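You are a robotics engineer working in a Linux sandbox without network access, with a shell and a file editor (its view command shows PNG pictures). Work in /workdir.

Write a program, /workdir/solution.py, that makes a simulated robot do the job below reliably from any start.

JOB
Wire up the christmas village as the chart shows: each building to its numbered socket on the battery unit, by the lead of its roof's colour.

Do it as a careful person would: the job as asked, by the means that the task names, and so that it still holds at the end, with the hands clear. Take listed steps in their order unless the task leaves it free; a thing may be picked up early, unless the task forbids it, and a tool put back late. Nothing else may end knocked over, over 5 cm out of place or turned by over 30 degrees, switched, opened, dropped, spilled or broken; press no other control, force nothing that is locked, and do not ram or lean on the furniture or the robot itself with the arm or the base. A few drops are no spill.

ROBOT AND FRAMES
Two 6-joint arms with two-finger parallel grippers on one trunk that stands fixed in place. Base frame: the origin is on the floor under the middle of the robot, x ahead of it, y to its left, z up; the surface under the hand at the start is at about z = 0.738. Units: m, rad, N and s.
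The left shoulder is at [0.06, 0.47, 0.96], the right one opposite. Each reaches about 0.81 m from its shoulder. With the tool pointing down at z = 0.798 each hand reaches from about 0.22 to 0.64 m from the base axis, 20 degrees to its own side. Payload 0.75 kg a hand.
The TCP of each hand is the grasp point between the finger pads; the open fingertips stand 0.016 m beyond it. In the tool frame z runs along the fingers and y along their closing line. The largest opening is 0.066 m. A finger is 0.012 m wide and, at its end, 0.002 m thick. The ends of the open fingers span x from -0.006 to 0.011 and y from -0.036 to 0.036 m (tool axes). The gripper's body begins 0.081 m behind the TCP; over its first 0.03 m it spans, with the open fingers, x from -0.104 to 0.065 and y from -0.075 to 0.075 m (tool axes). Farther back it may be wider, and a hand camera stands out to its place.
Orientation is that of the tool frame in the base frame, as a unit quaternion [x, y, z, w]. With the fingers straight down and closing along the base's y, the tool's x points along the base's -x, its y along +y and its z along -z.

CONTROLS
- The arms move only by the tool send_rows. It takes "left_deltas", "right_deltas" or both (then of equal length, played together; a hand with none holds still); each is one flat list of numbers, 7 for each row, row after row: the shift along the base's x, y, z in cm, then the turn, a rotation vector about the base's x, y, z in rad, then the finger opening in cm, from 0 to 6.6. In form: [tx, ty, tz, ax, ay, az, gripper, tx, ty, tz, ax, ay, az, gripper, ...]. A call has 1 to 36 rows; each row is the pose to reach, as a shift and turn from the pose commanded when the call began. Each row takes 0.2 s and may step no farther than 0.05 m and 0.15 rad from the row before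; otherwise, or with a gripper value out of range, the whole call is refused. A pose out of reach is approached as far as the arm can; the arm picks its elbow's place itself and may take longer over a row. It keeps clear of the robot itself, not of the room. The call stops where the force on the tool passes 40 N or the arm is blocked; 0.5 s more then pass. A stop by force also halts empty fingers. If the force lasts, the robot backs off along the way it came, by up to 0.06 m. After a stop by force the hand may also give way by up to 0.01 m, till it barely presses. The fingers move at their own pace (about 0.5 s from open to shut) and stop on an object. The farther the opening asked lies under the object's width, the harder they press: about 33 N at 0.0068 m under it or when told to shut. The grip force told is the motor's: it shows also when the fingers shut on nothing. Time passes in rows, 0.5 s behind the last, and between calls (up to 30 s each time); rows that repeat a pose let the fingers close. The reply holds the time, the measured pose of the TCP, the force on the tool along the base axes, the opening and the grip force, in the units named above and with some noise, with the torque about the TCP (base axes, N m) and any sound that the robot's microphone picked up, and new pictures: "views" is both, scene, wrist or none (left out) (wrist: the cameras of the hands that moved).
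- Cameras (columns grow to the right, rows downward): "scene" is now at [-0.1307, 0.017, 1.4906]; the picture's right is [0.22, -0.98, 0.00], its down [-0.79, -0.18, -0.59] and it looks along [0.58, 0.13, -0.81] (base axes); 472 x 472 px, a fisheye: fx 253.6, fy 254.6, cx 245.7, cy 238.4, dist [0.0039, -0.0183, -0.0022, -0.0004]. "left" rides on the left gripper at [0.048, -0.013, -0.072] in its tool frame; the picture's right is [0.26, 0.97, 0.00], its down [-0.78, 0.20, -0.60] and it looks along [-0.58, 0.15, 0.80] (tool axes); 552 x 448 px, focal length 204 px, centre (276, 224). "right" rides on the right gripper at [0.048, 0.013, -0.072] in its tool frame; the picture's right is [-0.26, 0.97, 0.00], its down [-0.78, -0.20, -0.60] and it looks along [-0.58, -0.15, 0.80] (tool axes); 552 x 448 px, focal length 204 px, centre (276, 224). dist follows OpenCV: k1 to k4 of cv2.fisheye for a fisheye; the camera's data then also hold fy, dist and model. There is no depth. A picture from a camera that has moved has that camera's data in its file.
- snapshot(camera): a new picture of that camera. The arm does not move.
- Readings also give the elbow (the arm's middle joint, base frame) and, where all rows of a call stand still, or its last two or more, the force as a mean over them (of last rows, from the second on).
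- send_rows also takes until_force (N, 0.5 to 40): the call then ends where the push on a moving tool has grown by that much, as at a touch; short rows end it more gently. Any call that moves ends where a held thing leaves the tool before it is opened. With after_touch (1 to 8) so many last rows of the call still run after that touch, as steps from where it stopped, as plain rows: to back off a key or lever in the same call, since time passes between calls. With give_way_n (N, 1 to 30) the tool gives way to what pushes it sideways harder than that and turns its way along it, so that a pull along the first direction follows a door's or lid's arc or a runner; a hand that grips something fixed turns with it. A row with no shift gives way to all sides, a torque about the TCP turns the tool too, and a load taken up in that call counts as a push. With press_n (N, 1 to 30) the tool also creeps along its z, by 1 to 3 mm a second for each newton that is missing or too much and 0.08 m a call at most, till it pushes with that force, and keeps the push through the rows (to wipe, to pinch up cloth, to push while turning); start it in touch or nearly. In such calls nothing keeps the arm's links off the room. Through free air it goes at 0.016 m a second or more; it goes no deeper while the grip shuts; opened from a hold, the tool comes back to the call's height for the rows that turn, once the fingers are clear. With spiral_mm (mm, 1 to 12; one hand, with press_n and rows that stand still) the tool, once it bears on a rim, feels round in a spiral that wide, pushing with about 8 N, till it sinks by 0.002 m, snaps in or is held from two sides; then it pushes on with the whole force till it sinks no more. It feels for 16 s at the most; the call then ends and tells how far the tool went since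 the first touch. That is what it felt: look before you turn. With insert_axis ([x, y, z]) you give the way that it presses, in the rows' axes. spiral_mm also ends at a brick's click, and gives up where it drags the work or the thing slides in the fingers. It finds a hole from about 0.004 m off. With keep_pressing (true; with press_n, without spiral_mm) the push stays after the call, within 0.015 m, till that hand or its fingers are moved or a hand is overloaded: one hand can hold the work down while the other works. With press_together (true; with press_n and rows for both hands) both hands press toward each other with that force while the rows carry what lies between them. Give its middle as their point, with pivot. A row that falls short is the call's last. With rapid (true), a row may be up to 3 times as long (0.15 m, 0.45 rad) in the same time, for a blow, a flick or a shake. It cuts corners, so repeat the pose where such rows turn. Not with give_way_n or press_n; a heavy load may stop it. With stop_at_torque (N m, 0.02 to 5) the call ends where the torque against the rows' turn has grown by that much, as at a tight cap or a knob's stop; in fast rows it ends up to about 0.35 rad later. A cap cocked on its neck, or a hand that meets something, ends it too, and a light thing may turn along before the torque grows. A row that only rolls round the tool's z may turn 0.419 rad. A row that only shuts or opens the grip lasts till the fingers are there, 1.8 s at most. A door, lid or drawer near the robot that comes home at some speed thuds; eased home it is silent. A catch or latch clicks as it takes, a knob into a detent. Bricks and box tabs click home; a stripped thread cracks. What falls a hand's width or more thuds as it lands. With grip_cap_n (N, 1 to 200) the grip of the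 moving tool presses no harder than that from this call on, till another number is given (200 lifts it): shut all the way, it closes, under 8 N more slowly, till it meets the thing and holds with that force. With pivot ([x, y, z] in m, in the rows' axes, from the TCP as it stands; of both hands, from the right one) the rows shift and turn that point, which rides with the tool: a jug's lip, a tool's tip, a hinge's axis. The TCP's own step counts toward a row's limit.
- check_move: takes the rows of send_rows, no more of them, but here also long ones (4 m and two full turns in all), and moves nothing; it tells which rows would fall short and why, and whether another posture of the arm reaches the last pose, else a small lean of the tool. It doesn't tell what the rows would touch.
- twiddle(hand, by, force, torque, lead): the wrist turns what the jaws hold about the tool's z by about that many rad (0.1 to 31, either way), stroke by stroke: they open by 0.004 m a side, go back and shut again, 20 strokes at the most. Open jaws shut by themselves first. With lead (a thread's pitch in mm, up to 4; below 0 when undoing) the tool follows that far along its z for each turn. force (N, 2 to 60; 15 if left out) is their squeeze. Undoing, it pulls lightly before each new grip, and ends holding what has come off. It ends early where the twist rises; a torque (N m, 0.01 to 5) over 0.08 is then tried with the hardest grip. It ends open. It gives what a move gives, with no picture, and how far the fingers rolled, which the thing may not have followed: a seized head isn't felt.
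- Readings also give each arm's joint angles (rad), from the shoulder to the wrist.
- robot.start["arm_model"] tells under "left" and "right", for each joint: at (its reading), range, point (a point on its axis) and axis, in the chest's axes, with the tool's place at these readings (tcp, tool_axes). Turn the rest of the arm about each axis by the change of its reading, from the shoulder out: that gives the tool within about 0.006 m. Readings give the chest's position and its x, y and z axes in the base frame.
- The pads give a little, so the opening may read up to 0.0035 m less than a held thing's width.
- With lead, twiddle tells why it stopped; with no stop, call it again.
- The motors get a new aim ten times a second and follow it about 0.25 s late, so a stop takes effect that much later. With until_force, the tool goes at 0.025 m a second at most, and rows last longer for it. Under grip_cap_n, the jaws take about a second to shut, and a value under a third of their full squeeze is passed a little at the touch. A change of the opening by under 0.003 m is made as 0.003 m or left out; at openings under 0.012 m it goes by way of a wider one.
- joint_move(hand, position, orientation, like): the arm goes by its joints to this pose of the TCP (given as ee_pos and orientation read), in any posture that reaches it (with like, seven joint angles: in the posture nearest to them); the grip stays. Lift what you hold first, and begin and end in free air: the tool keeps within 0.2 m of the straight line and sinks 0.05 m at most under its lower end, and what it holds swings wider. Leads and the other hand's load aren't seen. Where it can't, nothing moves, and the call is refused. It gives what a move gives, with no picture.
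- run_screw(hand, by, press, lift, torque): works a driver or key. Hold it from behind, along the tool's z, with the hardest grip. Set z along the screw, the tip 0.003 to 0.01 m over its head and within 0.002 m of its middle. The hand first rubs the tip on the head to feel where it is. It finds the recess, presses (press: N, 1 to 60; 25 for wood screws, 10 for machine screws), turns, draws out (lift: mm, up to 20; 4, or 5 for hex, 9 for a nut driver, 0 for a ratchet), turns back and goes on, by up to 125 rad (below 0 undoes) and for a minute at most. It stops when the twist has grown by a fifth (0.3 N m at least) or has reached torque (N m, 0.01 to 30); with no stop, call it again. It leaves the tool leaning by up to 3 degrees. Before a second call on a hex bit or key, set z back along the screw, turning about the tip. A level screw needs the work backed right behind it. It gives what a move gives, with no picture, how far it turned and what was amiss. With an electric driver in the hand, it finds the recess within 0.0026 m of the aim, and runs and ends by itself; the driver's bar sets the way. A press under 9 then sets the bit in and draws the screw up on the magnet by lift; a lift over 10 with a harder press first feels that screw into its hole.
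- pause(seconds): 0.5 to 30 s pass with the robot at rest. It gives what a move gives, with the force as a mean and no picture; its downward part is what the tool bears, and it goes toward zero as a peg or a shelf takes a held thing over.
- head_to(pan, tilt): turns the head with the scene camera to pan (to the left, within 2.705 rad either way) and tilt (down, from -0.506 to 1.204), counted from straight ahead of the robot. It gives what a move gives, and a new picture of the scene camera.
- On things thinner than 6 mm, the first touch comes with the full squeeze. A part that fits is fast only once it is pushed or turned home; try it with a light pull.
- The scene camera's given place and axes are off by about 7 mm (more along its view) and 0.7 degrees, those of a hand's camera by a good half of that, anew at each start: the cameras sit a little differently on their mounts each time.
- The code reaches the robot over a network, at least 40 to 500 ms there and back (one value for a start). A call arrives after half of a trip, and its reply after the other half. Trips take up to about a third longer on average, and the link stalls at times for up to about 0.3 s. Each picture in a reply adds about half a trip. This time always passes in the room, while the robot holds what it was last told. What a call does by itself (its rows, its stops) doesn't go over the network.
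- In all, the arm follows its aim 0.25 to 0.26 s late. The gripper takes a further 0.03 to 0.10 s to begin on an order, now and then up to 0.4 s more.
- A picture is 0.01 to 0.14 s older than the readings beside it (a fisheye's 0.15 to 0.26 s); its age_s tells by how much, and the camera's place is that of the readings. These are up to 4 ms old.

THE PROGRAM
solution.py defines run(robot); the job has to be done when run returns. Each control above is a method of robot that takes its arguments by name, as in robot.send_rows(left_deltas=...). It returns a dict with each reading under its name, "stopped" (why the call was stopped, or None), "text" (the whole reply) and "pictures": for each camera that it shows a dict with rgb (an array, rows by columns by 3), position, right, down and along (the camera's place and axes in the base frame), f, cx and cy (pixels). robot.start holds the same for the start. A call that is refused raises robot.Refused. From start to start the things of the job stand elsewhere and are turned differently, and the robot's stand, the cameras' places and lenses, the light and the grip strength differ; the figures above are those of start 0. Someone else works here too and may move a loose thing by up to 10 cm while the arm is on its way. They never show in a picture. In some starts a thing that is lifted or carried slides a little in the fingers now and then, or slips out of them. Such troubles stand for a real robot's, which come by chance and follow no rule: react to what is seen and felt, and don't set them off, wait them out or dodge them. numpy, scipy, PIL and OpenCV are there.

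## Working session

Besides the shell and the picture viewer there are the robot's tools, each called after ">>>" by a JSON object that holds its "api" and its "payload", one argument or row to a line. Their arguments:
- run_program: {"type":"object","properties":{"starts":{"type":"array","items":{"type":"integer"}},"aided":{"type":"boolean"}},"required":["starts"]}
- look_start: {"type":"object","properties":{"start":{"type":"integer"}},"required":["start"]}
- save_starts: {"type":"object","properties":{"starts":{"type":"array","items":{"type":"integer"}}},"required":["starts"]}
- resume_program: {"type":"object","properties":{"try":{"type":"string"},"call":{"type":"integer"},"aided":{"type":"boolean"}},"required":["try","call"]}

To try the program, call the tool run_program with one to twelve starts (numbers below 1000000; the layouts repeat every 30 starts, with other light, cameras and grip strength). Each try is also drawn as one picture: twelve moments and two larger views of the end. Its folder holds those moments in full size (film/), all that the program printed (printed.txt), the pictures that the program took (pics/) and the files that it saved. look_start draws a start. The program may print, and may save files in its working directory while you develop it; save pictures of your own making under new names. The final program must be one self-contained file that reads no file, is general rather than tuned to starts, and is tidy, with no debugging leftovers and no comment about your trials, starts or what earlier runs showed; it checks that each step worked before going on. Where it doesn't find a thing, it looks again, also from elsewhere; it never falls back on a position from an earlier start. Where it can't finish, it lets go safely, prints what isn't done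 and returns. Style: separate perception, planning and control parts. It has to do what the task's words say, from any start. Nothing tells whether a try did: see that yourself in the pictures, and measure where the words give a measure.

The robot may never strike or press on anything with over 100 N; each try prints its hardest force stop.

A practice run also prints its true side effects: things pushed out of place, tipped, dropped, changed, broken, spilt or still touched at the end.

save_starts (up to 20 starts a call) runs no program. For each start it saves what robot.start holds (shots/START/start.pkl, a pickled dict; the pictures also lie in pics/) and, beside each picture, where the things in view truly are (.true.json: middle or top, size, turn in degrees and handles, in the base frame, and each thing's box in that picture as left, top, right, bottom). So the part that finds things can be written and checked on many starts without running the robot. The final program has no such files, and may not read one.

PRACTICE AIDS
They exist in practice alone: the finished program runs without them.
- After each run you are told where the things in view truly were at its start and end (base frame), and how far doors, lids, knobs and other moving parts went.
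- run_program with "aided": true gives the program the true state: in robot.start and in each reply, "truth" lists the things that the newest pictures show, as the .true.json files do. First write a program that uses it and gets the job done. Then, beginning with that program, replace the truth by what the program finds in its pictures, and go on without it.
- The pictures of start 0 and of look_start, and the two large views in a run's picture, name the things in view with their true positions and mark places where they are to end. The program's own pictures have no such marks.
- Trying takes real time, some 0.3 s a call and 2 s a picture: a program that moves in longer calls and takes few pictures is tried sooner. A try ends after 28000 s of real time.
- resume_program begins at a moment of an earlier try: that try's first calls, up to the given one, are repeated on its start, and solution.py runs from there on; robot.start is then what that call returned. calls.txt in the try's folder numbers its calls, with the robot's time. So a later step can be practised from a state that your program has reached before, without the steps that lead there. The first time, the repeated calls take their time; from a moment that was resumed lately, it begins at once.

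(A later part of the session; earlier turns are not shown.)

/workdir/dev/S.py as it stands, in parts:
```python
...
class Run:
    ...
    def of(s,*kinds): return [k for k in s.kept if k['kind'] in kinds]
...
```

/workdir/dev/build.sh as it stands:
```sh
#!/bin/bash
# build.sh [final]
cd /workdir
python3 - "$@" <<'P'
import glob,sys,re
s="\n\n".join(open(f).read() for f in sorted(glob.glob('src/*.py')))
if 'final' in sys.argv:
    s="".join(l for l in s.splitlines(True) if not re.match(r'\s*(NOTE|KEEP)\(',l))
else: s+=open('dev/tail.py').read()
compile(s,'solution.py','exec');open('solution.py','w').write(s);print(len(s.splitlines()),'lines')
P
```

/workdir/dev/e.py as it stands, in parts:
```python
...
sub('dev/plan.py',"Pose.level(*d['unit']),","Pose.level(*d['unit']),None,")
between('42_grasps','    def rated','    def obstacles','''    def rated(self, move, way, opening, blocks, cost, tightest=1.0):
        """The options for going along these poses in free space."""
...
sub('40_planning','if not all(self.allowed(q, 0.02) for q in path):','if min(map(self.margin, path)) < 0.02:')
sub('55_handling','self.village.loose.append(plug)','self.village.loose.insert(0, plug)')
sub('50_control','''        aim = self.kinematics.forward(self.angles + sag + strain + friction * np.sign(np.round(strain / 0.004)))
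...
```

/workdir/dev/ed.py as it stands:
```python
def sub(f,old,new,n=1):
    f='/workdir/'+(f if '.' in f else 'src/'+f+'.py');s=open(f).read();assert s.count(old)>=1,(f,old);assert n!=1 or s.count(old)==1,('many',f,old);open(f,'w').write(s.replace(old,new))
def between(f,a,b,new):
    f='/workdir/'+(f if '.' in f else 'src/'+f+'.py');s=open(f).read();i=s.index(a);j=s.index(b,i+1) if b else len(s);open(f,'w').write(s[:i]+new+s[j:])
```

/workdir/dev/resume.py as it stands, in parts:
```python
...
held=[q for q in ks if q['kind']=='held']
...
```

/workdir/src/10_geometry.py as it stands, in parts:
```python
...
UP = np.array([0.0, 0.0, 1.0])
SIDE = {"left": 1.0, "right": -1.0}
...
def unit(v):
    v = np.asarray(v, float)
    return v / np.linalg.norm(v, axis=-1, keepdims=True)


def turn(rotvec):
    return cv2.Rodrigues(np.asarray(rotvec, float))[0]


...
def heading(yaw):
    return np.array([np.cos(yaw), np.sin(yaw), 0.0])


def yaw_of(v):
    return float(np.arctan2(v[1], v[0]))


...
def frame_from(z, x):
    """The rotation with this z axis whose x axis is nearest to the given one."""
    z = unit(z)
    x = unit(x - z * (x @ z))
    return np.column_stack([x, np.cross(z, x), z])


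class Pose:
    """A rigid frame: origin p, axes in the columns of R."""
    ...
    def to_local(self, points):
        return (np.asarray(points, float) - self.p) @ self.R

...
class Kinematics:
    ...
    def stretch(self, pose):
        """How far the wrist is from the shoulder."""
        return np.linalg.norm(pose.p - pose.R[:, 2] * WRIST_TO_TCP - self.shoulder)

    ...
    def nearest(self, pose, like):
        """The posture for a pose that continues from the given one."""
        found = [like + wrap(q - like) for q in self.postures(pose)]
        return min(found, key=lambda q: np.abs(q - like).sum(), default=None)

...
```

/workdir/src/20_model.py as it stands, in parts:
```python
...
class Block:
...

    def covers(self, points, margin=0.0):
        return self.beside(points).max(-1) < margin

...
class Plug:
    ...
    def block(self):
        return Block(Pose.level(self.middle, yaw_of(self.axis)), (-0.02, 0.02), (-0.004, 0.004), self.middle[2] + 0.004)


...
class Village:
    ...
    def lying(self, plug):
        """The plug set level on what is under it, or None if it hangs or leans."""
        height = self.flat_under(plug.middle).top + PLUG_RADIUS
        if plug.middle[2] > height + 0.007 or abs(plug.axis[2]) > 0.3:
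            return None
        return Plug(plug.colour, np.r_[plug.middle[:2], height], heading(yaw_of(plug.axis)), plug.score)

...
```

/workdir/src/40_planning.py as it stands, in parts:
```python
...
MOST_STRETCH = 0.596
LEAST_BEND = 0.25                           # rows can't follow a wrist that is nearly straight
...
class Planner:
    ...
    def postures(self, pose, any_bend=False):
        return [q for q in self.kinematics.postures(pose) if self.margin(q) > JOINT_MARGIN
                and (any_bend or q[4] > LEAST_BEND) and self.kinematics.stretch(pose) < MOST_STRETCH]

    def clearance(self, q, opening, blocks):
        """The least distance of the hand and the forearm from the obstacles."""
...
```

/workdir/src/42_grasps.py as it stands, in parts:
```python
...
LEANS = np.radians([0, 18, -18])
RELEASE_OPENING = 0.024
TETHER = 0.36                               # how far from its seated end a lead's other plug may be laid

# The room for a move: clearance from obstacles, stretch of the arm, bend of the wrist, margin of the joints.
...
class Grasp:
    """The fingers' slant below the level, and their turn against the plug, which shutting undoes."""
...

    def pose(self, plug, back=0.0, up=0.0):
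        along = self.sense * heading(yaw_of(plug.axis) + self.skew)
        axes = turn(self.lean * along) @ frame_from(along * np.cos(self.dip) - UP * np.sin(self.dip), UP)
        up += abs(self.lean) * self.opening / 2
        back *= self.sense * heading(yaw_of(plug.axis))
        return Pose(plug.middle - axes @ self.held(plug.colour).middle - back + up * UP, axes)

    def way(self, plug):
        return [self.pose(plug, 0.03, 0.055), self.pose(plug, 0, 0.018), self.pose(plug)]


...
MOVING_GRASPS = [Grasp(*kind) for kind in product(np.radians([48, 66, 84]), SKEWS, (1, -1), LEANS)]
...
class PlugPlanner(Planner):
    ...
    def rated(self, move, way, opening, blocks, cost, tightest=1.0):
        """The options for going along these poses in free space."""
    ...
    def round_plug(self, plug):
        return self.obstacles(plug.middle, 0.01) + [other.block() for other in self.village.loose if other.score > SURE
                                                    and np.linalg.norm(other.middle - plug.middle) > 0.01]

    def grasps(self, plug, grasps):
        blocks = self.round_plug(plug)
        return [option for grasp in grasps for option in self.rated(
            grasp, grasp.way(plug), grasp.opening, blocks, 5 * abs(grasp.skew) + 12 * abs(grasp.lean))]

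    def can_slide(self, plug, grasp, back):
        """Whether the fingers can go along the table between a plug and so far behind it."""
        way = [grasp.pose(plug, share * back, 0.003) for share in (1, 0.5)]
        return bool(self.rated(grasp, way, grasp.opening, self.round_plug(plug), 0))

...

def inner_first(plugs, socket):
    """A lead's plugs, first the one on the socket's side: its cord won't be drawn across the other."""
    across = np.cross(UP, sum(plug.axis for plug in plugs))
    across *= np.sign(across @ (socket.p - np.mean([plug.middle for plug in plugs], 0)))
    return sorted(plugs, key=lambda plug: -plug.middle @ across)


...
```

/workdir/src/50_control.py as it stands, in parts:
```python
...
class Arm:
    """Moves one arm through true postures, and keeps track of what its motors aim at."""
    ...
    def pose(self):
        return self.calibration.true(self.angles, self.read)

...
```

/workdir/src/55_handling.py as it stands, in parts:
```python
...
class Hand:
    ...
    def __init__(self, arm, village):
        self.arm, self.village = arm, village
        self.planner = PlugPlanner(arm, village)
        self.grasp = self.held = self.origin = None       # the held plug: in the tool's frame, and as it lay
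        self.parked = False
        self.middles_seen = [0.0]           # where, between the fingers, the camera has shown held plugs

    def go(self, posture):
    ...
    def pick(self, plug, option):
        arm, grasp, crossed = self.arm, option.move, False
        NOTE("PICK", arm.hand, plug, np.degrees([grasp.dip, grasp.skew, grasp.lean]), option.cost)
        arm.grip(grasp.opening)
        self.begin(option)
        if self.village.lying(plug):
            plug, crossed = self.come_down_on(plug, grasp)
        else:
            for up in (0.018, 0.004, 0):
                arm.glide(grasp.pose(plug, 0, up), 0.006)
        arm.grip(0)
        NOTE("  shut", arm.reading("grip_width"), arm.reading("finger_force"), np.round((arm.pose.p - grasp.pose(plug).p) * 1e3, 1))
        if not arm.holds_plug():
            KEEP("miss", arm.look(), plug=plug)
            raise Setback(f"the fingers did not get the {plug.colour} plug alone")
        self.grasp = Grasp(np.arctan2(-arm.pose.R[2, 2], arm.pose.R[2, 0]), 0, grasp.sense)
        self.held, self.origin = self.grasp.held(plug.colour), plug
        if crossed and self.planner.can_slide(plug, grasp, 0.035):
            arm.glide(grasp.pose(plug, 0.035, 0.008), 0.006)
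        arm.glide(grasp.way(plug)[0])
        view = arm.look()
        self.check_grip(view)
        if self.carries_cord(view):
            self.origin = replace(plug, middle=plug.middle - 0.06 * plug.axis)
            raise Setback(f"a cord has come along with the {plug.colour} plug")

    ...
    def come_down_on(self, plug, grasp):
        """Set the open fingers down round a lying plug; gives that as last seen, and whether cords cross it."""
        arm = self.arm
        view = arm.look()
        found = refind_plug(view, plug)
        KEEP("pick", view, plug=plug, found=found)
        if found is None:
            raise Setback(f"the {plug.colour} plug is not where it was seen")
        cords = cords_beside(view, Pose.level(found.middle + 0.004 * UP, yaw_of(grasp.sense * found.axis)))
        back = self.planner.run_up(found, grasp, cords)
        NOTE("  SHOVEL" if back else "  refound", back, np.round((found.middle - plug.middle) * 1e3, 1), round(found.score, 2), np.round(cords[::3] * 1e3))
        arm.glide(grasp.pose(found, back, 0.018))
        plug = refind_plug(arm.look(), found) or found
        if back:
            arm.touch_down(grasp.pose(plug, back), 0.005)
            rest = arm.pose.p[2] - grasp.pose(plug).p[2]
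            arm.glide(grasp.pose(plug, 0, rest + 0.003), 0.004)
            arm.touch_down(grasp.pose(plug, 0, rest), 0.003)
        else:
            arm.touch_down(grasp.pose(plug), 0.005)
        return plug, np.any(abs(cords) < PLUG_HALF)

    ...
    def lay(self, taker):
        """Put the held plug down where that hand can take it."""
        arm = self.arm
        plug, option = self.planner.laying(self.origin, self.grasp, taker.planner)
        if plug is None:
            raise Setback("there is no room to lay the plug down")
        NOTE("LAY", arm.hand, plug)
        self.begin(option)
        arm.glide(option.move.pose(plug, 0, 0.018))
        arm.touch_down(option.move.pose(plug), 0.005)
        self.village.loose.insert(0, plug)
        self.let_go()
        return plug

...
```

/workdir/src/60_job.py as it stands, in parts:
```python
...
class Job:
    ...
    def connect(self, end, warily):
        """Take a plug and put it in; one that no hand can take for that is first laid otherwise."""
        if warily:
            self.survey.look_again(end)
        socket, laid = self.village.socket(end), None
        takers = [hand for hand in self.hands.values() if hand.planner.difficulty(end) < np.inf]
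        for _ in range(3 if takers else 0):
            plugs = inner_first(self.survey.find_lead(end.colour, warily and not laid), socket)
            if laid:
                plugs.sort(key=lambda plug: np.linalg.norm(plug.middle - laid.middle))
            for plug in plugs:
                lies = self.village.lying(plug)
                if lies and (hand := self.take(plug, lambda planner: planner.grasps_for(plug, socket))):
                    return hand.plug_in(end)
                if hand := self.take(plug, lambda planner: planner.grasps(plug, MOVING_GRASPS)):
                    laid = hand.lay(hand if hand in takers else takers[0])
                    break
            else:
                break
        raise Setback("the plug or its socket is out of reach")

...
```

View /workdir/dev/v/a.png

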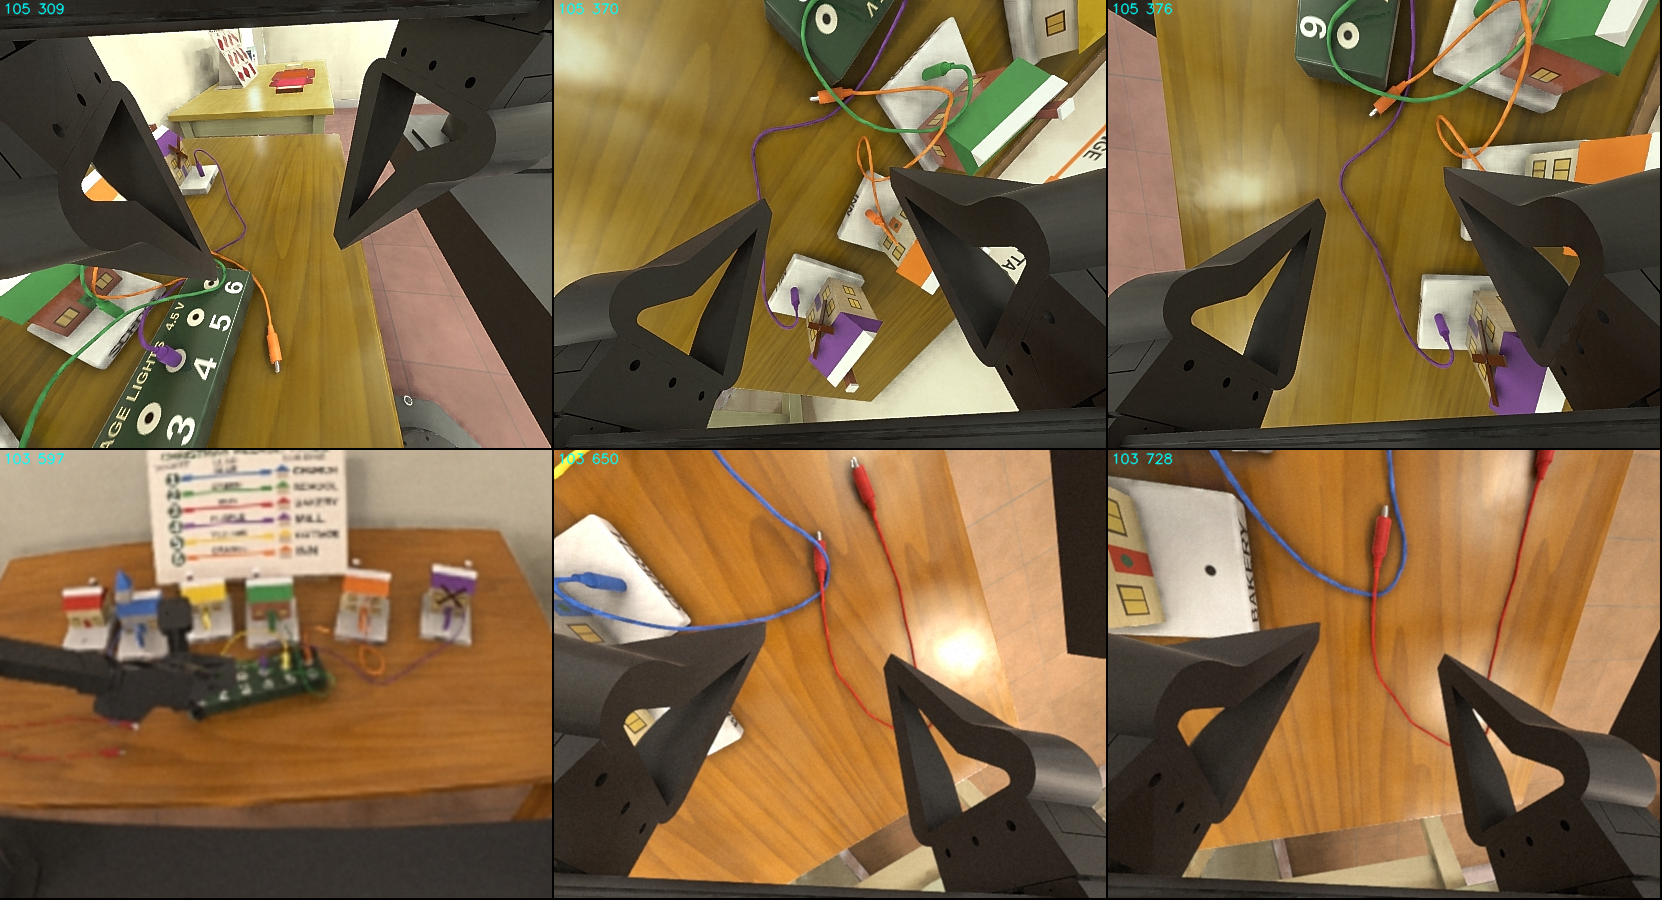

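```bash
cd /workdir/dev && cat > cramp.py <<'E'
from S import *
import types
def planners(R,k):
    rob=types.SimpleNamespace(start=R.log[0][2]);v=k['village'];v.seated=set(v.seated);P={}
    for h in SIDE:
        a=Arm(rob,h);a.calibration.values=k['cal'][h];P[h]=PlugPlanner(a,v)
    return P,v
if __name__=='__main__':
    R=Run('047_start105');k=[k for k in R.of('inspect') if k['call']==379][0];P,v=planners(R,k)
    plug=v.lying(Plug('orange',np.array([.5036,-.2469,.7564]),unit(np.array([-.7246,-.6767,0])),.8));print(v.unit.to_local(plug.middle)*1e3)
    p=P['right'];B=p.round_plug(plug)
    for op in (None,.018,.01):
      for sk in (26,40):
        res=[]
        for g in [Grasp(*x) for x in product(np.radians([48,66,84]),np.radians([0,sk,-sk]),(1,-1),LEANS)]:
            way=g.way(plug)
            if max(p.kinematics.stretch(w) for w in way)>MOST_STRETCH: continue
            q0=p.kinematics.postures(way[0])[0];path=[p.kinematics.nearest(w,q0) for w in way]
            if min(q[4] for q in path)<LEAST_BEND or min(map(p.margin,path))<.06: continue
            res.append((round(1e3*min(p.clearance(q,op or g.opening,B) for q in path),1),*np.degrees([g.dip,g.skew,g.lean]).round().tolist(),g.sense))
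        print(op,sk,np.array(sorted(res)[::-1][:3]).tolist())
E
python cramp.py
```

```text
[  40.05 -132.08  -30.  ]
None 26 [[-3.2, 66.0, 0.0, 18.0, -1.0], [-3.3, 48.0, 0.0, 18.0, -1.0], [-3.6, 48.0, 26.0, 18.0, -1.0]]
None 40 [[-0.5, 48.0, 40.0, 18.0, -1.0], [-0.5, 48.0, 40.0, -18.0, -1.0], [-0.7, 48.0, 40.0, 0.0, -1.0]]
0.018 26 [[-2.0, 66.0, 0.0, 18.0, -1.0], [-2.1, 48.0, 0.0, 18.0, -1.0], [-2.5, 84.0, 0.0, 18.0, -1.0]]
0.018 40 [[-0.3, 48.0, 40.0, 18.0, -1.0], [-0.3, 48.0, 40.0, 0.0, -1.0], [-0.3, 48.0, 40.0, -18.0, -1.0]]
0.01 26 [[0.7, 48.0, 0.0, 18.0, -1.0], [0.5, 66.0, 0.0, 18.0, -1.0], [0.3, 84.0, 0.0, 18.0, -1.0]]
0.01 40 [[0.7, 48.0, 0.0, 18.0, -1.0], [0.5, 66.0, 0.0, 18.0, -1.0], [0.3, 84.0, 0.0, 18.0, -1.0]]
```

```bash
cd /workdir/dev && python - <<'E'
from ed import *
sub('20_model','''    def covers(self, points''','''    def shrunk(self, by):
        return replace(self, x=(self.x[0] + by, self.x[1] - by), y=(self.y[0] + by, self.y[1] - by))

    def covers(self, points''')
between('42_grasps','    def pose(self, plug, back','    def way(self, plug)','''    def pose(self, plug, back=0.0, up=0.0):
        """So far behind and over a lying plug; leaning fingers come down at their lean till they are just over it."""
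        along = self.sense * heading(yaw_of(plug.axis) + self.skew)
        leaning = turn(self.lean * along)
        axes = leaning @ frame_from(along * np.cos(self.dip) - UP * np.sin(self.dip), UP)
        raised = (min(up, JUST_OVER) + abs(self.lean) * self.opening / 2) * UP + max(up - JUST_OVER, 0) * leaning @ UP
        back *= self.sense * heading(yaw_of(plug.axis))
        return Pose(plug.middle - axes @ self.held(plug.colour).middle - back + raised, axes)

''')
sub('42_grasps','self.pose(plug, 0, 0.018)','self.pose(plug, 0, JUST_OVER)')
sub('42_grasps','RELEASE_OPENING = 0.024\n','RELEASE_OPENING = 0.024\nJUST_OVER = 0.018                           # the height at which fingertips pass over a lying plug\n')
between('42_grasps','    def grasps(self, plug, grasps)','    def can_slide','''    def grasps(self, plug, grasps, squeeze=0.0):
        blocks = [block.shrunk(squeeze) for block in self.round_plug(plug)]
        return [option for grasp in grasps for option in self.rated(
            grasp, grasp.way(plug), grasp.opening, blocks, 5 * abs(grasp.skew) + 12 * abs(grasp.lean) + 2000 * squeeze)]

    def moving_grasps(self, plug, if_need_be):
        """The grasps that will do for moving a plug; if need be, a finger slides down a wall that it lies against."""
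        options = self.grasps(plug, MOVING_GRASPS)
        if if_need_be and not options:
            return self.grasps(plug, [grasp for grasp in MOVING_GRASPS if grasp.lean], 0.006)
        return options

''')
sub('55_handling','for up in (0.018, 0.004, 0)','for up in (JUST_OVER, 0.004, 0)')
sub('55_handling','grasp.pose(found, back, 0.018)','grasp.pose(found, back, JUST_OVER)')
sub('55_handling','option.move.pose(plug, 0, 0.018)','option.move.pose(plug, 0, JUST_OVER)')
sub('60_job','planner.grasps(plug, MOVING_GRASPS)','planner.moving_grasps(plug, warily)')
E
python resume.py 047_start105 379 "job.connect(End('orange',True),True);job.clear_hands()"
```

```text
2313 lines
```

>>> {"api": "resume_program", "payload": {
  "try": "047_start105",
  "call": 379
}}

```text
start 105: the program ran to its end; ended at 753 s after 85 calls; force stops 0; side effects: none; picture: runs/048_start105/film.png
truly, at the start (base frame, m): red lead middle [0.388, 0.23, 0.75]; red plug middle [0.343, 0.077, 0.752], turned 172.0 degrees; red plug middle [0.38, 0.071, 0.752], turned 177.0 degrees; blue lead middle [0.426, 0.218, 0.748]; blue plug middle [0.426, 0.075, 0.752], turned -179.0 degrees; blue plug middle [0.463, 0.079, 0.752], turned -173.0 degrees; yellow lead middle [0.523, 0.261, 0.748]; yellow plug middle [0.499, 0.119, 0.752], turned 178.0 degrees; yellow plug middle [0.536, 0.118, 0.752], turned 178.0 degrees; green lead middle [0.313, -0.431, 0.748]; green plug middle [0.34, -0.289, 0.752], turned -18.0 degrees; green plug middle [0.375, -0.3, 0.752], turned -18.0 degrees; orange lead middle [0.403, -0.302, 0.75]; orange plug middle [0.337, -0.178, 0.752], turned 23.0 degrees; orange plug middle [0.372, -0.163, 0.752], turned 23.0 degrees; purple lead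 middle [0.454, -0.454, 0.748]
truly, at the end (base frame, m): red lead middle [0.388, 0.23, 0.75]; red plug middle [0.343, 0.077, 0.752], turned 172.0 degrees; red plug middle [0.38, 0.071, 0.752], turned 177.0 degrees; blue lead middle [0.426, 0.218, 0.748]; blue plug middle [0.426, 0.075, 0.752], turned -179.0 degrees; blue plug middle [0.463, 0.079, 0.752], turned -173.0 degrees; yellow lead middle [0.523, 0.261, 0.748]; yellow plug middle [0.499, 0.119, 0.752], turned 178.0 degrees; yellow plug middle [0.536, 0.118, 0.752], turned 178.0 degrees; green lead middle [0.476, -0.18, 0.806]; green plug middle [0.573, -0.177, 0.778], turned 49.0 degrees; orange lead middle [0.529, -0.267, 0.794]; orange plug middle [0.463, -0.215, 0.797], turned -153.0 degrees; orange plug middle [0.614, -0.335, 0.779], turned -42.0 degrees; purple lead middle [0.502, -0.34, 0.78]; purple plug middle [0.47, -0.135, 0.796], turned 88.0 degrees
```

```bash
cd /workdir/dev && D=$(ls -d ../runs/* | tail -1); grep -v -E " go |press|hole|held" $D/notes.txt | cut -c1-170 | awk '/LAY/{f=1} !f || !/glide/'
```

```text
[5 None]  plugs at [ 0.5038 -0.2461] [('orange', 0.78)]
[14 None] INSPECT 3 [ 0.5038 -0.2461  0.7566] Plug(colour='orange', middle=array([ 0.5035, -0.2468,  0.7573]), axis=array([-0.7273, -0.6747, -0.1261]), score=0.8161233186
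[14 None] PICK right Plug(colour='orange', middle=array([ 0.5035, -0.2468,  0.7566]), axis=array([-0.7331, -0.6801,  0.    ]), score=0.0) [48.  0. 18.] 19.20192241648281
[18 None]   SHOVEL 0.024 [0.7 2.3 0. ] 0.8 [-1.  2.  5.  8. 11. 14. 21. 24. 27. 39. 42. 45. 48.]
[19 644.0]   glide [  0.6  13.  -34.5] [ 2.1 -0.5  1. ] [-1.77, -0.83, 1.5] 
[21 645.7]   glide [ -3.8   0.3 -14. ] [-0.5 -0.6 -1.3] [0.54, -0.31, 1.11] 
[22 647.0]   glide [ 0.5  0.6 -3. ] [0.7 0.  0.8] [-2.93, -2.17, 3.45] 
[23 648.4]   glide [-0.7 -0.  -3. ] [1.2 0.1 3. ] [-2.14, -2.29, 7.73] 
[25 651.7]   glide [15.5 17.2  3. ] [ 3.6 -6.  -1.5] [-1.09, -2.46, 0.96] 
[26 653.0]   glide [-3.6  6.   1.5] [ 2.7 -6.  -1.6] [2.88, -1.8, -1.5] 
[27 654.8]   glide [-2.7  6.  -3. ] [ 3.4 -6.2  1.7] [-2.01, -3.9, 5.52] 
[29 657.2]   shut 0.0104 22.8 [ 3.1 -6.8  0.2]
[30 659.4]   glide [-27.6 -18.3   7.8] [-0.2  0.3 -0.6] [2.24, 0.41, -1.98] 
[31 661.2]   glide [11.9 -4.7 45.8] [1.6 0.4 1.1] [-0.13, -0.07, -1.73] 
[32 None] LAY right Plug(colour='orange', middle=array([ 0.4138, -0.2721,  0.7566]), axis=array([-0.8917,  0.4526,  0.    ]), score=1.0)
[46 None]  plugs at [ 0.4138 -0.2721] [('orange', 0.9)]
[46 None] PICK right Plug(colour='orange', middle=array([ 0.4276, -0.2703,  0.7566]), axis=array([-0.9915,  0.1304,  0.    ]), score=0.0) [ 53. -13.   0.] 4.0815553464287
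[50 None]   refound 0.0 [ 0.4 -0.   0. ] 0.87 [-67. -64. -61. -46. -31. -28.]
[57 710.7]   shut 0.0105 23.0 [ 0.1 -1.3  0.3]
[59 None] INSERT orange lead at the battery unit [ 0.4661 -0.2118  0.7866] -32 1.3929796595379837
[75 737.2]   ENTER True 4 -2.4 [-0.4 -0.4 -4.8] []
[79 741.8]   HOME True 11 [ 0.1  0.1 -4.2] []
[85 753.4] real 271 cpu 9
```

```bash
cd /workdir/dev && python - <<'E'
from ed import *
sub('55_handling','''            self.origin = replace(plug, middle=plug.middle - 0.06 * plug.axis)
''','''            self.snags[plug.colour] += 1
            self.origin = off_the_cord(plug, self.village, self.snags[plug.colour])
''')
sub('55_handling','''        self.parked = False
        self.middles_seen''','''        self.parked = False
        self.snags = Counter()              # how often a cord has come along with a plug of each colour
        self.middles_seen''')
sub('42_grasps','''def inner_first(''','''def off_the_cord(plug, village, count):
    """Where to lay a plug that has brought a cord along: by turns farther back, and where the cords have slack."""
    direction = -plug.axis if count % 2 else heading(yaw_of(village.unit.p - plug.middle))
    return replace(plug, middle=plug.middle + 0.06 * direction)


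def inner_first(''')
E
cat ../src/10_geometry.py ../src/32_unit.py ../src/33_buildings.py ../src/34z_cords.py; sed -n 140,213p ../src/30_cameras.py
```

```text
# ----------------------------------------------------------------------------
# Geometry and kinematics
# ----------------------------------------------------------------------------

UP = np.array([0.0, 0.0, 1.0])
SIDE = {"left": 1.0, "right": -1.0}
JOINTS = [0, 1, 3, 4, 5, 6]                 # the moving ones of the seven readings
UPPER_ARM = np.array([0.05955, 0.0, 0.3])
FOREARM = 0.3
WRIST_TO_TCP = 0.1997
WRIST_REACH = 0.604
TOOL_IN_WRIST = np.array([[0.0, 0, 1], [0, 1, 0], [-1, 0, 0]])


def unit(v):
    v = np.asarray(v, float)
    return v / np.linalg.norm(v, axis=-1, keepdims=True)


def turn(rotvec):
    return cv2.Rodrigues(np.asarray(rotvec, float))[0]


def rotvec_of(matrix):
    return Rotation.from_matrix(matrix).as_rotvec()


def heading(yaw):
    return np.array([np.cos(yaw), np.sin(yaw), 0.0])


def yaw_of(v):
    return float(np.arctan2(v[1], v[0]))


def wrap(angle):
    return (angle + np.pi) % (2 * np.pi) - np.pi


def ramp(value, none, full, least=0.0):
    """The share, from least to 1, of the way from none to full at which a value lies."""
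    return np.clip((value - none) / (full - none), least, 1)


def angle_between(a, b):
    return float(np.arccos(np.clip(unit(a) @ unit(b), -1, 1)))


def frame_from(z, x):
    """The rotation with this z axis whose x axis is nearest to the given one."""
    z = unit(z)
    x = unit(x - z * (x @ z))
    return np.column_stack([x, np.cross(z, x), z])


class Pose:
    """A rigid frame: origin p, axes in the columns of R."""

    def __init__(self, p, R=None):
        self.p = np.array(p, float)
        self.R = np.eye(3) if R is None else np.array(R, float)

    @staticmethod
    def level(p, yaw):
        return Pose(p, turn(UP * yaw))

    def __mul__(self, other):
        return Pose(self.p + self.R @ other.p, self.R @ other.R)

    def inverse(self):
        return Pose(-self.R.T @ self.p, self.R.T)

    def to_world(self, points):
        return np.asarray(points, float) @ self.R.T + self.p

    def to_local(self, points):
        return (np.asarray(points, float) - self.p) @ self.R

    def shifted(self, by):
        return Pose(self.p + by, self.R)

    def toward(self, other, share):
        """The pose that lies this share of the way to the other one."""
        return Pose(self.p + share * (other.p - self.p),
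                    turn(share * rotvec_of(other.R @ self.R.T)) @ self.R)

    @property
    def yaw(self):
        return yaw_of(self.R[:, 0])


class Kinematics:
    """Waist, shoulder, elbow and a spherical wrist."""

    def __init__(self, hand, model, chest):
        self.sign = -SIDE[hand]
        self.shoulder = np.array(model["point"][1]) + np.round(chest, 3)
        self.limits = np.array(model["range"])[JOINTS]

    def chain(self, q):
        """The tool's pose, and each joint's axis and place."""
        s = self.sign
        waist = turn([0, 0, s * q[0]])
        upper = waist @ turn([0, q[1], 0])
        fore = upper @ turn([0, q[2] - np.pi / 2, 0])
        rolled = fore @ turn([s * q[3], 0, 0])
        bent = rolled @ turn([0, q[4], 0])
        elbow = self.shoulder + upper @ UPPER_ARM
        wrist = elbow + fore[:, 0] * FOREARM
        tool = Pose(wrist + bent[:, 0] * WRIST_TO_TCP, bent @ turn([s * q[5], 0, 0]) @ TOOL_IN_WRIST)
        axes = [s * UP, waist[:, 1], waist[:, 1], s * fore[:, 0], rolled[:, 1], s * bent[:, 0]]
        places = [self.shoulder, self.shoulder, elbow, wrist, wrist, wrist]
        return tool, np.array(axes), np.array(places)

    def forward(self, q):
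        return self.chain(q)[0]

    def jacobian(self, q, point):
        """How a point that rides with the tool moves with each joint (3 x 6)."""
        _, axes, places = self.chain(q)
        return np.cross(axes, point - places).T

    def _reach(self, point, tip):
        """Waist, shoulder and elbow that bring a tip (in the forearm's frame) nearest to a point."""
        v = point - self.shoulder
        out = np.sqrt(max(v[0]**2 + v[1]**2 - tip[1]**2, 1e-6))
        upper, fore = np.linalg.norm(UPPER_ARM), np.hypot(tip[0], tip[2])
        span = np.clip(np.hypot(out, v[2]), abs(upper - fore) + 0.01, upper + fore - 0.001)
        rise = np.arctan2(v[2], out) + np.arccos((upper**2 + span**2 - fore**2) / (2 * upper * span))
        fold = np.arccos((span**2 - upper**2 - fore**2) / (2 * upper * fore))
        slant = np.arctan2(UPPER_ARM[2], UPPER_ARM[0])
        return [self.sign * (yaw_of(v) - np.arctan2(tip[1], out)), slant - rise,
                fold + np.arctan2(tip[2], tip[0]) - slant + np.pi / 2]

    def placed(self, point, wrist):
        """The posture with these wrist angles that brings the TCP nearest to a point."""
        hand = turn([self.sign * wrist[0], 0, 0]) @ turn([0, wrist[1], 0])[:, 0]
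        return np.r_[self._reach(point, hand * WRIST_TO_TCP + [FOREARM, 0, 0]), wrist]

    def stretch(self, pose):
        """How far the wrist is from the shoulder."""
        return np.linalg.norm(pose.p - pose.R[:, 2] * WRIST_TO_TCP - self.shoulder)

    def postures(self, pose):
        """The two elbow-up postures that reach a pose (none if out of reach), limits aside."""
        s = self.sign
        if not 0.15 < self.stretch(pose) < WRIST_REACH:
            return []
        arm = self._reach(pose.p - pose.R[:, 2] * WRIST_TO_TCP, [FOREARM, 0, 0])
        fore = turn(UP * s * arm[0]) @ turn([0, arm[1] + arm[2] - np.pi / 2, 0])
        m = fore.T @ pose.R @ TOOL_IN_WRIST.T
        bend = np.arccos(np.clip(m[0, 0], -1, 1))
        return [np.array([*arm, s * np.arctan2(k * m[1, 0], -k * m[2, 0]), k * bend,
                          s * np.arctan2(k * m[0, 1], k * m[0, 2])]) for k in (1, -1)]

    def nearest(self, pose, like):
        """The posture for a pose that continues from the given one."""
        found = [like + wrap(q - like) for q in self.postures(pose)]
        return min(found, key=lambda q: np.abs(q - like).sum(), default=None)

    def margin(self, q):
        return float(np.minimum(q - self.limits[:, 0], self.limits[:, 1] - q).min())
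# ----------------------------------------------------------------------------
# Perception: the battery unit
# ----------------------------------------------------------------------------

def find_unit_roughly(view, table):
    """The dark green box with white marks, in a view of the whole table."""
    patch = Patch(view, Pose([0.45, 0, table + UNIT_HEIGHT]), 0.4, 0.6, 0.004)
    red, green, _ = np.moveaxis(patch.rgb, -1, 0)
    greenish = np.clip((green - red) / (green + red + 20), -0.15, 0.1)
    pale = patch.rgb.min(-1)
    ground = cv2.morphologyEx(pale, cv2.MORPH_OPEN, np.ones((7, 7), np.uint8))
    marked = (pale - ground) / (pale + ground + 20)
    best = (0.2, None)
    for yaw in np.radians(np.arange(-88, 92, 4)):
        x, y = patch.stencil(0.16, yaw)
        inside = (abs(x + 0.005) < 0.04) & (abs(y) < 0.125)
        around = (abs(x + 0.012) < 0.07) & (abs(y) < 0.15) & ~inside
        marks = (abs(x + 0.014) < 0.024) & (abs(y) < 0.11) & (np.cos(2 * np.pi * y / SOCKET_PITCH) < -0.3)
        score = (mean_over(greenish, inside) - mean_over(greenish, around)
                 + mean_over(marked, marks) - mean_over(marked, inside & ~marks))
        if score.max() > best[0]:
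            best = (score.max(), Pose.level(patch.place(np.unravel_index(score.argmax(), score.shape)), yaw))
    return best[1]


def find_rings(patch):
    """The places of the white rings round empty sockets."""
    radius = np.hypot(*patch.stencil(RING_RADIUS + 0.003))
    ring = cv2.GaussianBlur(((radius > HOLE_RADIUS) & (radius < RING_RADIUS)).astype(np.float32), (0, 0), 1)
    pale = patch.rgb.min(-1)
    contrast = mean_over(pale, ring) / (mean_over(pale, radius < HOLE_RADIUS) + 5)
    score = likeness(pale, ring) * patch.seen * (contrast > 1.15)
    return patch.place(peaks(score, 0.55, int(0.012 / patch.cell))[:20])


def white_middle(view, frame, half_x, half_y):
    """The middle of the white mark that lies in a window, or None if it isn't wholly there."""
    patch = Patch(view, frame, half_x, half_y, 0.0004)
    pale = patch.rgb.min(-1)
    rim = np.ones(pale.shape, bool)
    rim[2:-2, 2:-2] = False
    terms = np.dstack([*np.indices(pale.shape), np.ones(pale.shape)])
    lift = pale - terms @ np.linalg.lstsq(terms[rim], pale[rim], rcond=None)[0]
    top = np.percentile(lift, 97)
    weight = np.clip(lift / max(top, 1) - 0.35, 0, 0.3)
    if top < 20 or not patch.seen.all() or weight[rim].mean() > 0.004:
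        return None
    return np.tensordot(weight / weight.sum(), patch.points, 2)


def sight_unit(view, rough):
    """The rings and digits of the whole, empty battery unit, looked for about a rough pose."""
    rings = find_rings(Patch(view, rough, 0.12, 0.22, 0.001))
    for ends in combinations(rings, 2):
        first, last = sorted(ends, key=lambda p: -rough.to_local(p)[1])
        scale = np.linalg.norm(first - last) / ((SOCKETS - 1) * SOCKET_PITCH)
        gaps = np.linalg.norm(np.linspace(first, last, SOCKETS)[:, None] - rings, axis=-1)
        if not 0.8 < scale < 1.25 or gaps.min(1).max() > 0.006:
            continue
        yaw = yaw_of(first - last) - np.pi / 2
        found = {}
        for number, ring in enumerate(rings[gaps.argmin(1)], 1):
            digit = ring + heading(yaw) * DIGIT_OFFSET * scale
            found["ring", number] = white_middle(view, Pose.level(ring, yaw), 0.0125 * scale, 0.014 * scale)
            found["digit", number] = white_middle(view, Pose.level(digit, yaw), 0.0145 * scale, 0.015 * scale)
        found = {name: place for name, place in found.items() if place is not None}
        if len(found) >= SOCKETS:
            return Sighting(view, list(found), UNIT_HEIGHT, np.array(list(found.values())))
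    return None


def unit_from_marks(marks):
    rings = np.array([marks["ring", number] for number in range(1, SOCKETS + 1)])
    return Pose.level(rings.mean(0), yaw_of(socket_places()[:, 1] @ rings) - np.pi / 2)


def white_marks(patch, white):
    """How much each cell looks like a white mark on a darker ground."""
    pale = (patch.rgb / white).min(-1)
    ground = cv2.morphologyEx(pale, cv2.MORPH_OPEN, np.ones((int(0.02 / patch.cell) | 1,) * 2, np.uint8))
    return ramp(pale - ground, 0.1, 0.3) * patch.seen


def unit_face(view, unit_pose):
    """The markings on the battery unit's top, to know it by later."""
    return white_marks(Patch(view, unit_pose, 0.044, 0.125, 0.0015), view.white)


def locate_unit(view, face, about, shift, swing):
    """The battery unit's pose within a shift and a swing of the given one, also if partly hidden; or None."""
    best, floor = (0.5, None), 0.05 * np.mean(face**2)
    for yaw in np.linspace(-swing, swing, 1 + 2 * int(swing / 0.025)):
        patch = Patch(view, Pose.level(about.p, about.yaw + yaw), 0.044 + shift, 0.125 + shift, 0.0015)
        marks, off = white_marks(patch, view.white), np.linalg.norm(patch.points - about.p, axis=-1)
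        shown, due = mean_over(marks**2, np.ones_like(face)), mean_over(patch.seen, face**2) * np.mean(face**2)
        score = mean_over(marks, face) * face.mean() / np.sqrt((shown + floor) * (due + floor))
        score = (score - 0.06 * ramp(off, 0.015, 0.03)) * (off < shift)
        if score.max() > best[0]:
            best = (score.max(), Pose(patch.points.reshape(-1, 3)[score.argmax()], patch.plane.R))
    return best[1]
# ----------------------------------------------------------------------------
# Perception: the buildings and the chart
# ----------------------------------------------------------------------------

def find_holes(patch):
    """The places of small, round, dark holes in something white, the clearest first."""
    x, y = patch.stencil(0.009)
    radius, bearing = np.hypot(x, y), np.arctan2(y, x)
    pale, bright = patch.rgb.min(-1), patch.rgb.max(-1)
    rim = (radius > HOLE_RADIUS + 0.002) & (radius < 0.008)
    sectors = np.array([mean_over(pale, rim & (np.cos(bearing - a) > 0.9)) for a in np.arange(8) * np.pi / 4])
    score = (sectors.min(0) - mean_over(bright, radius < HOLE_RADIUS - 0.0013)) / (mean_over(bright, rim) + 25)
    return patch.place(peaks(score * (mean_over(patch.seen, rim) > 0.99), 0.15, int(0.012 / patch.cell)))


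def dark_middle(view, place):
    """The middle of the hole that lies about this place."""
    for _ in range(2):
        patch = Patch(view, Pose(place), 0.006, 0.006, 0.0002)
        grey, radius = patch.rgb.mean(-1), np.linalg.norm(patch.points - place, axis=-1)
        light, dark = np.median(grey[(radius > 0.0055) & (radius < 0.0075)]), np.percentile(grey, 5)
        weight = np.clip((light - grey) / max(light - dark, 1) - 0.3, 0, 0.3) * (radius < 0.0055) + 1e-9
        place = np.tensordot(weight / weight.sum(), patch.points, 2)
    return place


def base_yaw(view, hole):
    """The turn of a building, from the edges of the part of its base that lies before the house."""
    patch = Patch(view, Pose(hole), 0.08, 0.08, 0.001)
    pale = cv2.GaussianBlur(cv2.morphologyEx(patch.rgb.min(-1), cv2.MORPH_CLOSE,
                                             cv2.getStructuringElement(cv2.MORPH_ELLIPSE, (9, 9))), (0, 0), 1.5)
    slopes = np.dstack(np.gradient(pale)) * patch.seen[..., None]

    def outline(yaw):
        x, y, _ = np.moveaxis(Pose.level(hole, yaw).to_local(patch.points), -1, 0)
        along, across = slopes @ heading(yaw)[:2], slopes @ heading(yaw + np.pi / 2)[:2]
        edges = [(along, -x, abs(y) < 0.04, 0.026), (-across, y, abs(x + 0.003) < 0.024, 0.044),
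                 (across, -y, abs(x + 0.003) < 0.024, 0.044)]
        return sum(np.convolve(np.histogram(out[part], 24, (least, least + 0.024), weights=rise[part])[0],
                               [1, 2, 1]).max() for rise, out, part, least in edges)

    return max(np.radians(np.arange(-44, 45, 2)), key=outline)


@dataclass
class BuildingSeen:
    view: View
    frame: Pose
    white: np.ndarray
    colour: str


def find_buildings(view, middle, half_x, half_y):
    """The buildings about a place on the bases' level: a hole in a white base, a roof behind it."""
    found = []
    for hole in find_holes(Patch(view, Pose(middle), half_x, half_y, 0.001)):
        around = Patch(view, Pose(hole), 0.014, 0.014, 0.001)
        white = np.median(around.rgb, (0, 1))
        plain = np.abs(around.rgb - white).max(-1) < 0.15 * white.max()
        if (plain & around.seen).mean() < 0.72 or white.min() < 0.55 * white.max():
            continue
        hole = dark_middle(view, hole)
        frame = Pose.level(hole, base_yaw(view, hole))
        slope = Patch(view, frame * Pose([0.044, 0, 0.064], turn([0, -np.pi / 4, 0])), 0.005, 0.034, 0.001)
        shares = {name: np.mean(coloured(slope.rgb / white, name) & slope.seen) for name in COLOURS}
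        if slope.seen.mean() > 0.7 and max(shares.values()) > 0.12:
            found.append(BuildingSeen(view, frame, white, max(shares, key=shares.get)))
    return found


def read_chart(view, middle):
    """The colours of the chart's rows from socket 1 down, read off the drawn plugs and roofs, or None."""
    patch = Patch(view, Pose(middle, turn([0, -CHART_SLOPE, 0])), 0.24, 0.4, 0.002)
    paper = cv2.morphologyEx(patch.rgb, cv2.MORPH_CLOSE, np.ones((17, 17), np.uint8)) + 1
    ratio, pale = cv2.blur(patch.rgb / paper, (9, 3)), paper / view.white
    spots = peaks(np.ptp(ratio, axis=-1) * patch.seen * (pale.min(-1) > 0.75 * pale.max(-1)), 0.12, 7)[:60]
    readings = Counter()
    for top, bottom in product(spots, spots):
        height, slant = top - bottom
        gaps = np.linalg.norm((np.linspace(top, bottom, SOCKETS)[:, None] - spots) * [1, 0.5], axis=-1)
        if 55 < height < 130 and abs(slant) < 0.35 * height and gaps.min(1).max() < 3.5:
            readings[tuple(colour_name(ratio[tuple(spot)]) for spot in spots[gaps.argmin(1)])] += 1
    return next((list(colours) for colours, count in readings.most_common()
                 if count > 1 and set(colours) == set(COLOURS)), None)
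# ----------------------------------------------------------------------------
# Perception: the cords
# ----------------------------------------------------------------------------

def cord_mask(patch, white):
    """The cells that differ in hue from the table, or lie on a thin line that is brighter and more colourful."""
    def ground(image):
        disc = cv2.getStructuringElement(cv2.MORPH_ELLIPSE, (int(0.011 / patch.cell) | 1,) * 2)
        return cv2.morphologyEx(np.where(patch.seen, image, 9), cv2.MORPH_OPEN, disc)

    ratio = patch.rgb / white
    rich, bright = np.ptp(ratio, axis=-1), ratio.max(-1)
    off_hue = abs(wrap(hue(ratio) - hue(ratio[patch.seen].sum(0))))
    return patch.seen & (abs(chroma(ratio)) > 0.25) & (
        (off_hue > 0.22) & (rich > 0.1) | (rich > 1.25 * ground(rich) + 0.04) & (bright > 1.12 * ground(bright)))


def cords_beside(view, frame):
    """The places along a frame's x at which cords cross the lanes to both sides of a plug that lies in its origin."""
    patch = Patch(view, frame, 0.07, 0.04, 0.001)
    x, y, _ = np.moveaxis(frame.to_local(patch.points), -1, 0)
    patch.seen &= abs(y) > 0.009
    return x[(cord_mask(patch, view.white) & (abs(y) < 0.016)).sum(1) > 2, 0]


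def cords_below(view, table):
    """The places on the table at which a view shows cords."""
    radius = view.camera.p[2] - table
    patch = Patch(view, Pose(np.r_[view.camera.p[:2], table + 0.004]), radius, radius, 0.0015)
    return patch.points[::3, ::3][(mean_over(cord_mask(patch, view.white), np.ones((3, 3))) > 0.3)[::3, ::3]]


def cords_on(view, plug):
    """Which cells of a held plug's portrait show another cord over it, or its own cord close beside it."""
    patch, x, y = portrait(view, plug)
    itself = (abs(x) < 0.0115) & (abs(y) < 0.0035) | (abs(x + 0.016) < 0.0045) & (abs(y) < 0.0015)
    beside = (abs(x) < 0.024) & (abs(abs(y) - 0.01) < 0.0025)
    ratio = patch.rgb / view.white
    own, table, rich = np.median(ratio[itself], 0), np.median(ratio[patch.seen], 0), np.ptp(ratio, axis=-1)
    off_own, off_table = (abs(wrap(hue(ratio) - hue(colour))) for colour in (own, table))
    stands_out = (rich > 0.8 * np.ptp(own)) & ((off_table > 0.22) | (rich > 1.35 * np.ptp(table) + 0.04))
    return (abs(chroma(ratio)) > 0.35) & (itself & (off_own > 0.3) | beside & (off_own < 0.15) & stands_out)


def unveiled(view, colour):
    """The view with the cords of other colours painted out, so that a plug under them shows whole."""
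    ratio = view.rgb / view.white
    table = np.median(ratio[view.free > 0], 0)
    off_own, off_table = (abs(wrap(hue(ratio) - hue(known))) for known in (COLOURS[colour], table))
    foreign = ((off_own > 0.35) & (off_table > 0.35) & (view.vividness > 0.2) & (np.ptp(ratio, axis=-1) > 0.07))
    clean = View(view.picture, view.calibration, view.angles, view.free)
    clean.rgb[:] = cv2.inpaint(view.rgb.astype(np.uint8), cv2.dilate(foreign.astype(np.uint8), np.ones((3, 3))),
                               3, cv2.INPAINT_NS)
    return clean
        self.middle = np.round(np.array([half_x, half_y]) / cell).astype(int)
        self.points = self.place(np.moveaxis(np.indices(2 * self.middle + 1), 0, -1))
        pixels = view.pixels(self.points)
        self.rgb = sample(view.rgb, pixels)
        self.seen = sample(view.free, pixels, cv2.BORDER_CONSTANT) > 0

    def place(self, cells):
        return self.plane.p + (np.asarray(cells) - self.middle) * self.cell @ self.plane.R[:, :2].T

    def cells(self, points):
        return self.plane.to_local(points)[..., :2] / self.cell + self.middle

    def stencil(self, radius, yaw=0.0):
        """The x and y of a square of cells about its middle, in axes turned by yaw."""
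        n = int(np.ceil(radius / self.cell))
        x, y = np.mgrid[-n:n + 1, -n:n + 1] * self.cell
        return x * np.cos(yaw) + y * np.sin(yaw), y * np.cos(yaw) - x * np.sin(yaw)


def likeness(image, pattern):
    """The normalised correlation of a pattern with an image, at each of the image's cells."""
    padded = np.pad(image, [(n // 2, n // 2) for n in pattern.shape], mode="edge")
    return cv2.matchTemplate(padded.astype(np.float32), pattern.astype(np.float32), cv2.TM_CCOEFF_NORMED)


def mean_over(image, shape):
    """The image's mean over a shape that is laid on each cell."""
    return cv2.filter2D(image.astype(np.float32), -1, (shape / shape.sum()).astype(np.float32),
                        borderType=cv2.BORDER_REPLICATE)


def peaks(score, least, apart):
    """The cells of the local maxima, best first."""
    highest = cv2.dilate(score, np.ones((2 * apart + 1,) * 2, np.uint8))
    cells = np.argwhere((score >= highest) & (score > least))
    return cells[np.argsort(-score[tuple(cells.T)])]


@dataclass
class Sighting:
    """Where a view shows some named marks that lie at one height over the table."""
    view: View
    names: list
    height: float
    places: np.ndarray

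    def __post_init__(self):
        self.pixels = self.view.pixels(self.places)


def adjust(sightings, table):
    """Fit calibrations, table height and marks to all sightings; the calibrations are updated.

    Returns the table's height, the marks' places by name, and each sighting's misfit in pixels.
    """
    calibrations = list(dict.fromkeys(s.view.calibration for s in sightings))
    marks = {name: np.r_[place[:2], s.height] for s in sightings for name, place in zip(s.names, s.places)}
    rows = [[list(marks).index(name) for name in s.names] for s in sightings]
    first, count = np.array(list(marks.values())), 12 * len(calibrations)

    def apply(x):
        for calibration, values in zip(calibrations, x[:count].reshape(-1, 12)):
            calibration.values = values * Calibration.SPREAD
        return first + np.c_[x[count + 1:].reshape(-1, 2) * 0.01, np.full(len(first), table + x[count] * 0.01)]

    def misfits(x):
        places = apply(x)
        return [(s.view.pixels(places[row]) - s.pixels).ravel() for s, row in zip(sightings, rows)]

    start = np.concatenate([c.values / Calibration.SPREAD for c in calibrations] + [np.zeros(1 + 2 * len(first))])
    best = least_squares(lambda x: np.concatenate(misfits(x) + [x[:count + 1]]), start,
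                         loss="soft_l1", f_scale=1.0, xtol=1e-5, ftol=1e-5).x
    return (table + best[count] * 0.01, dict(zip(marks, apply(best))),
            np.array([np.sqrt(np.mean(m**2)) for m in misfits(best)]))
```

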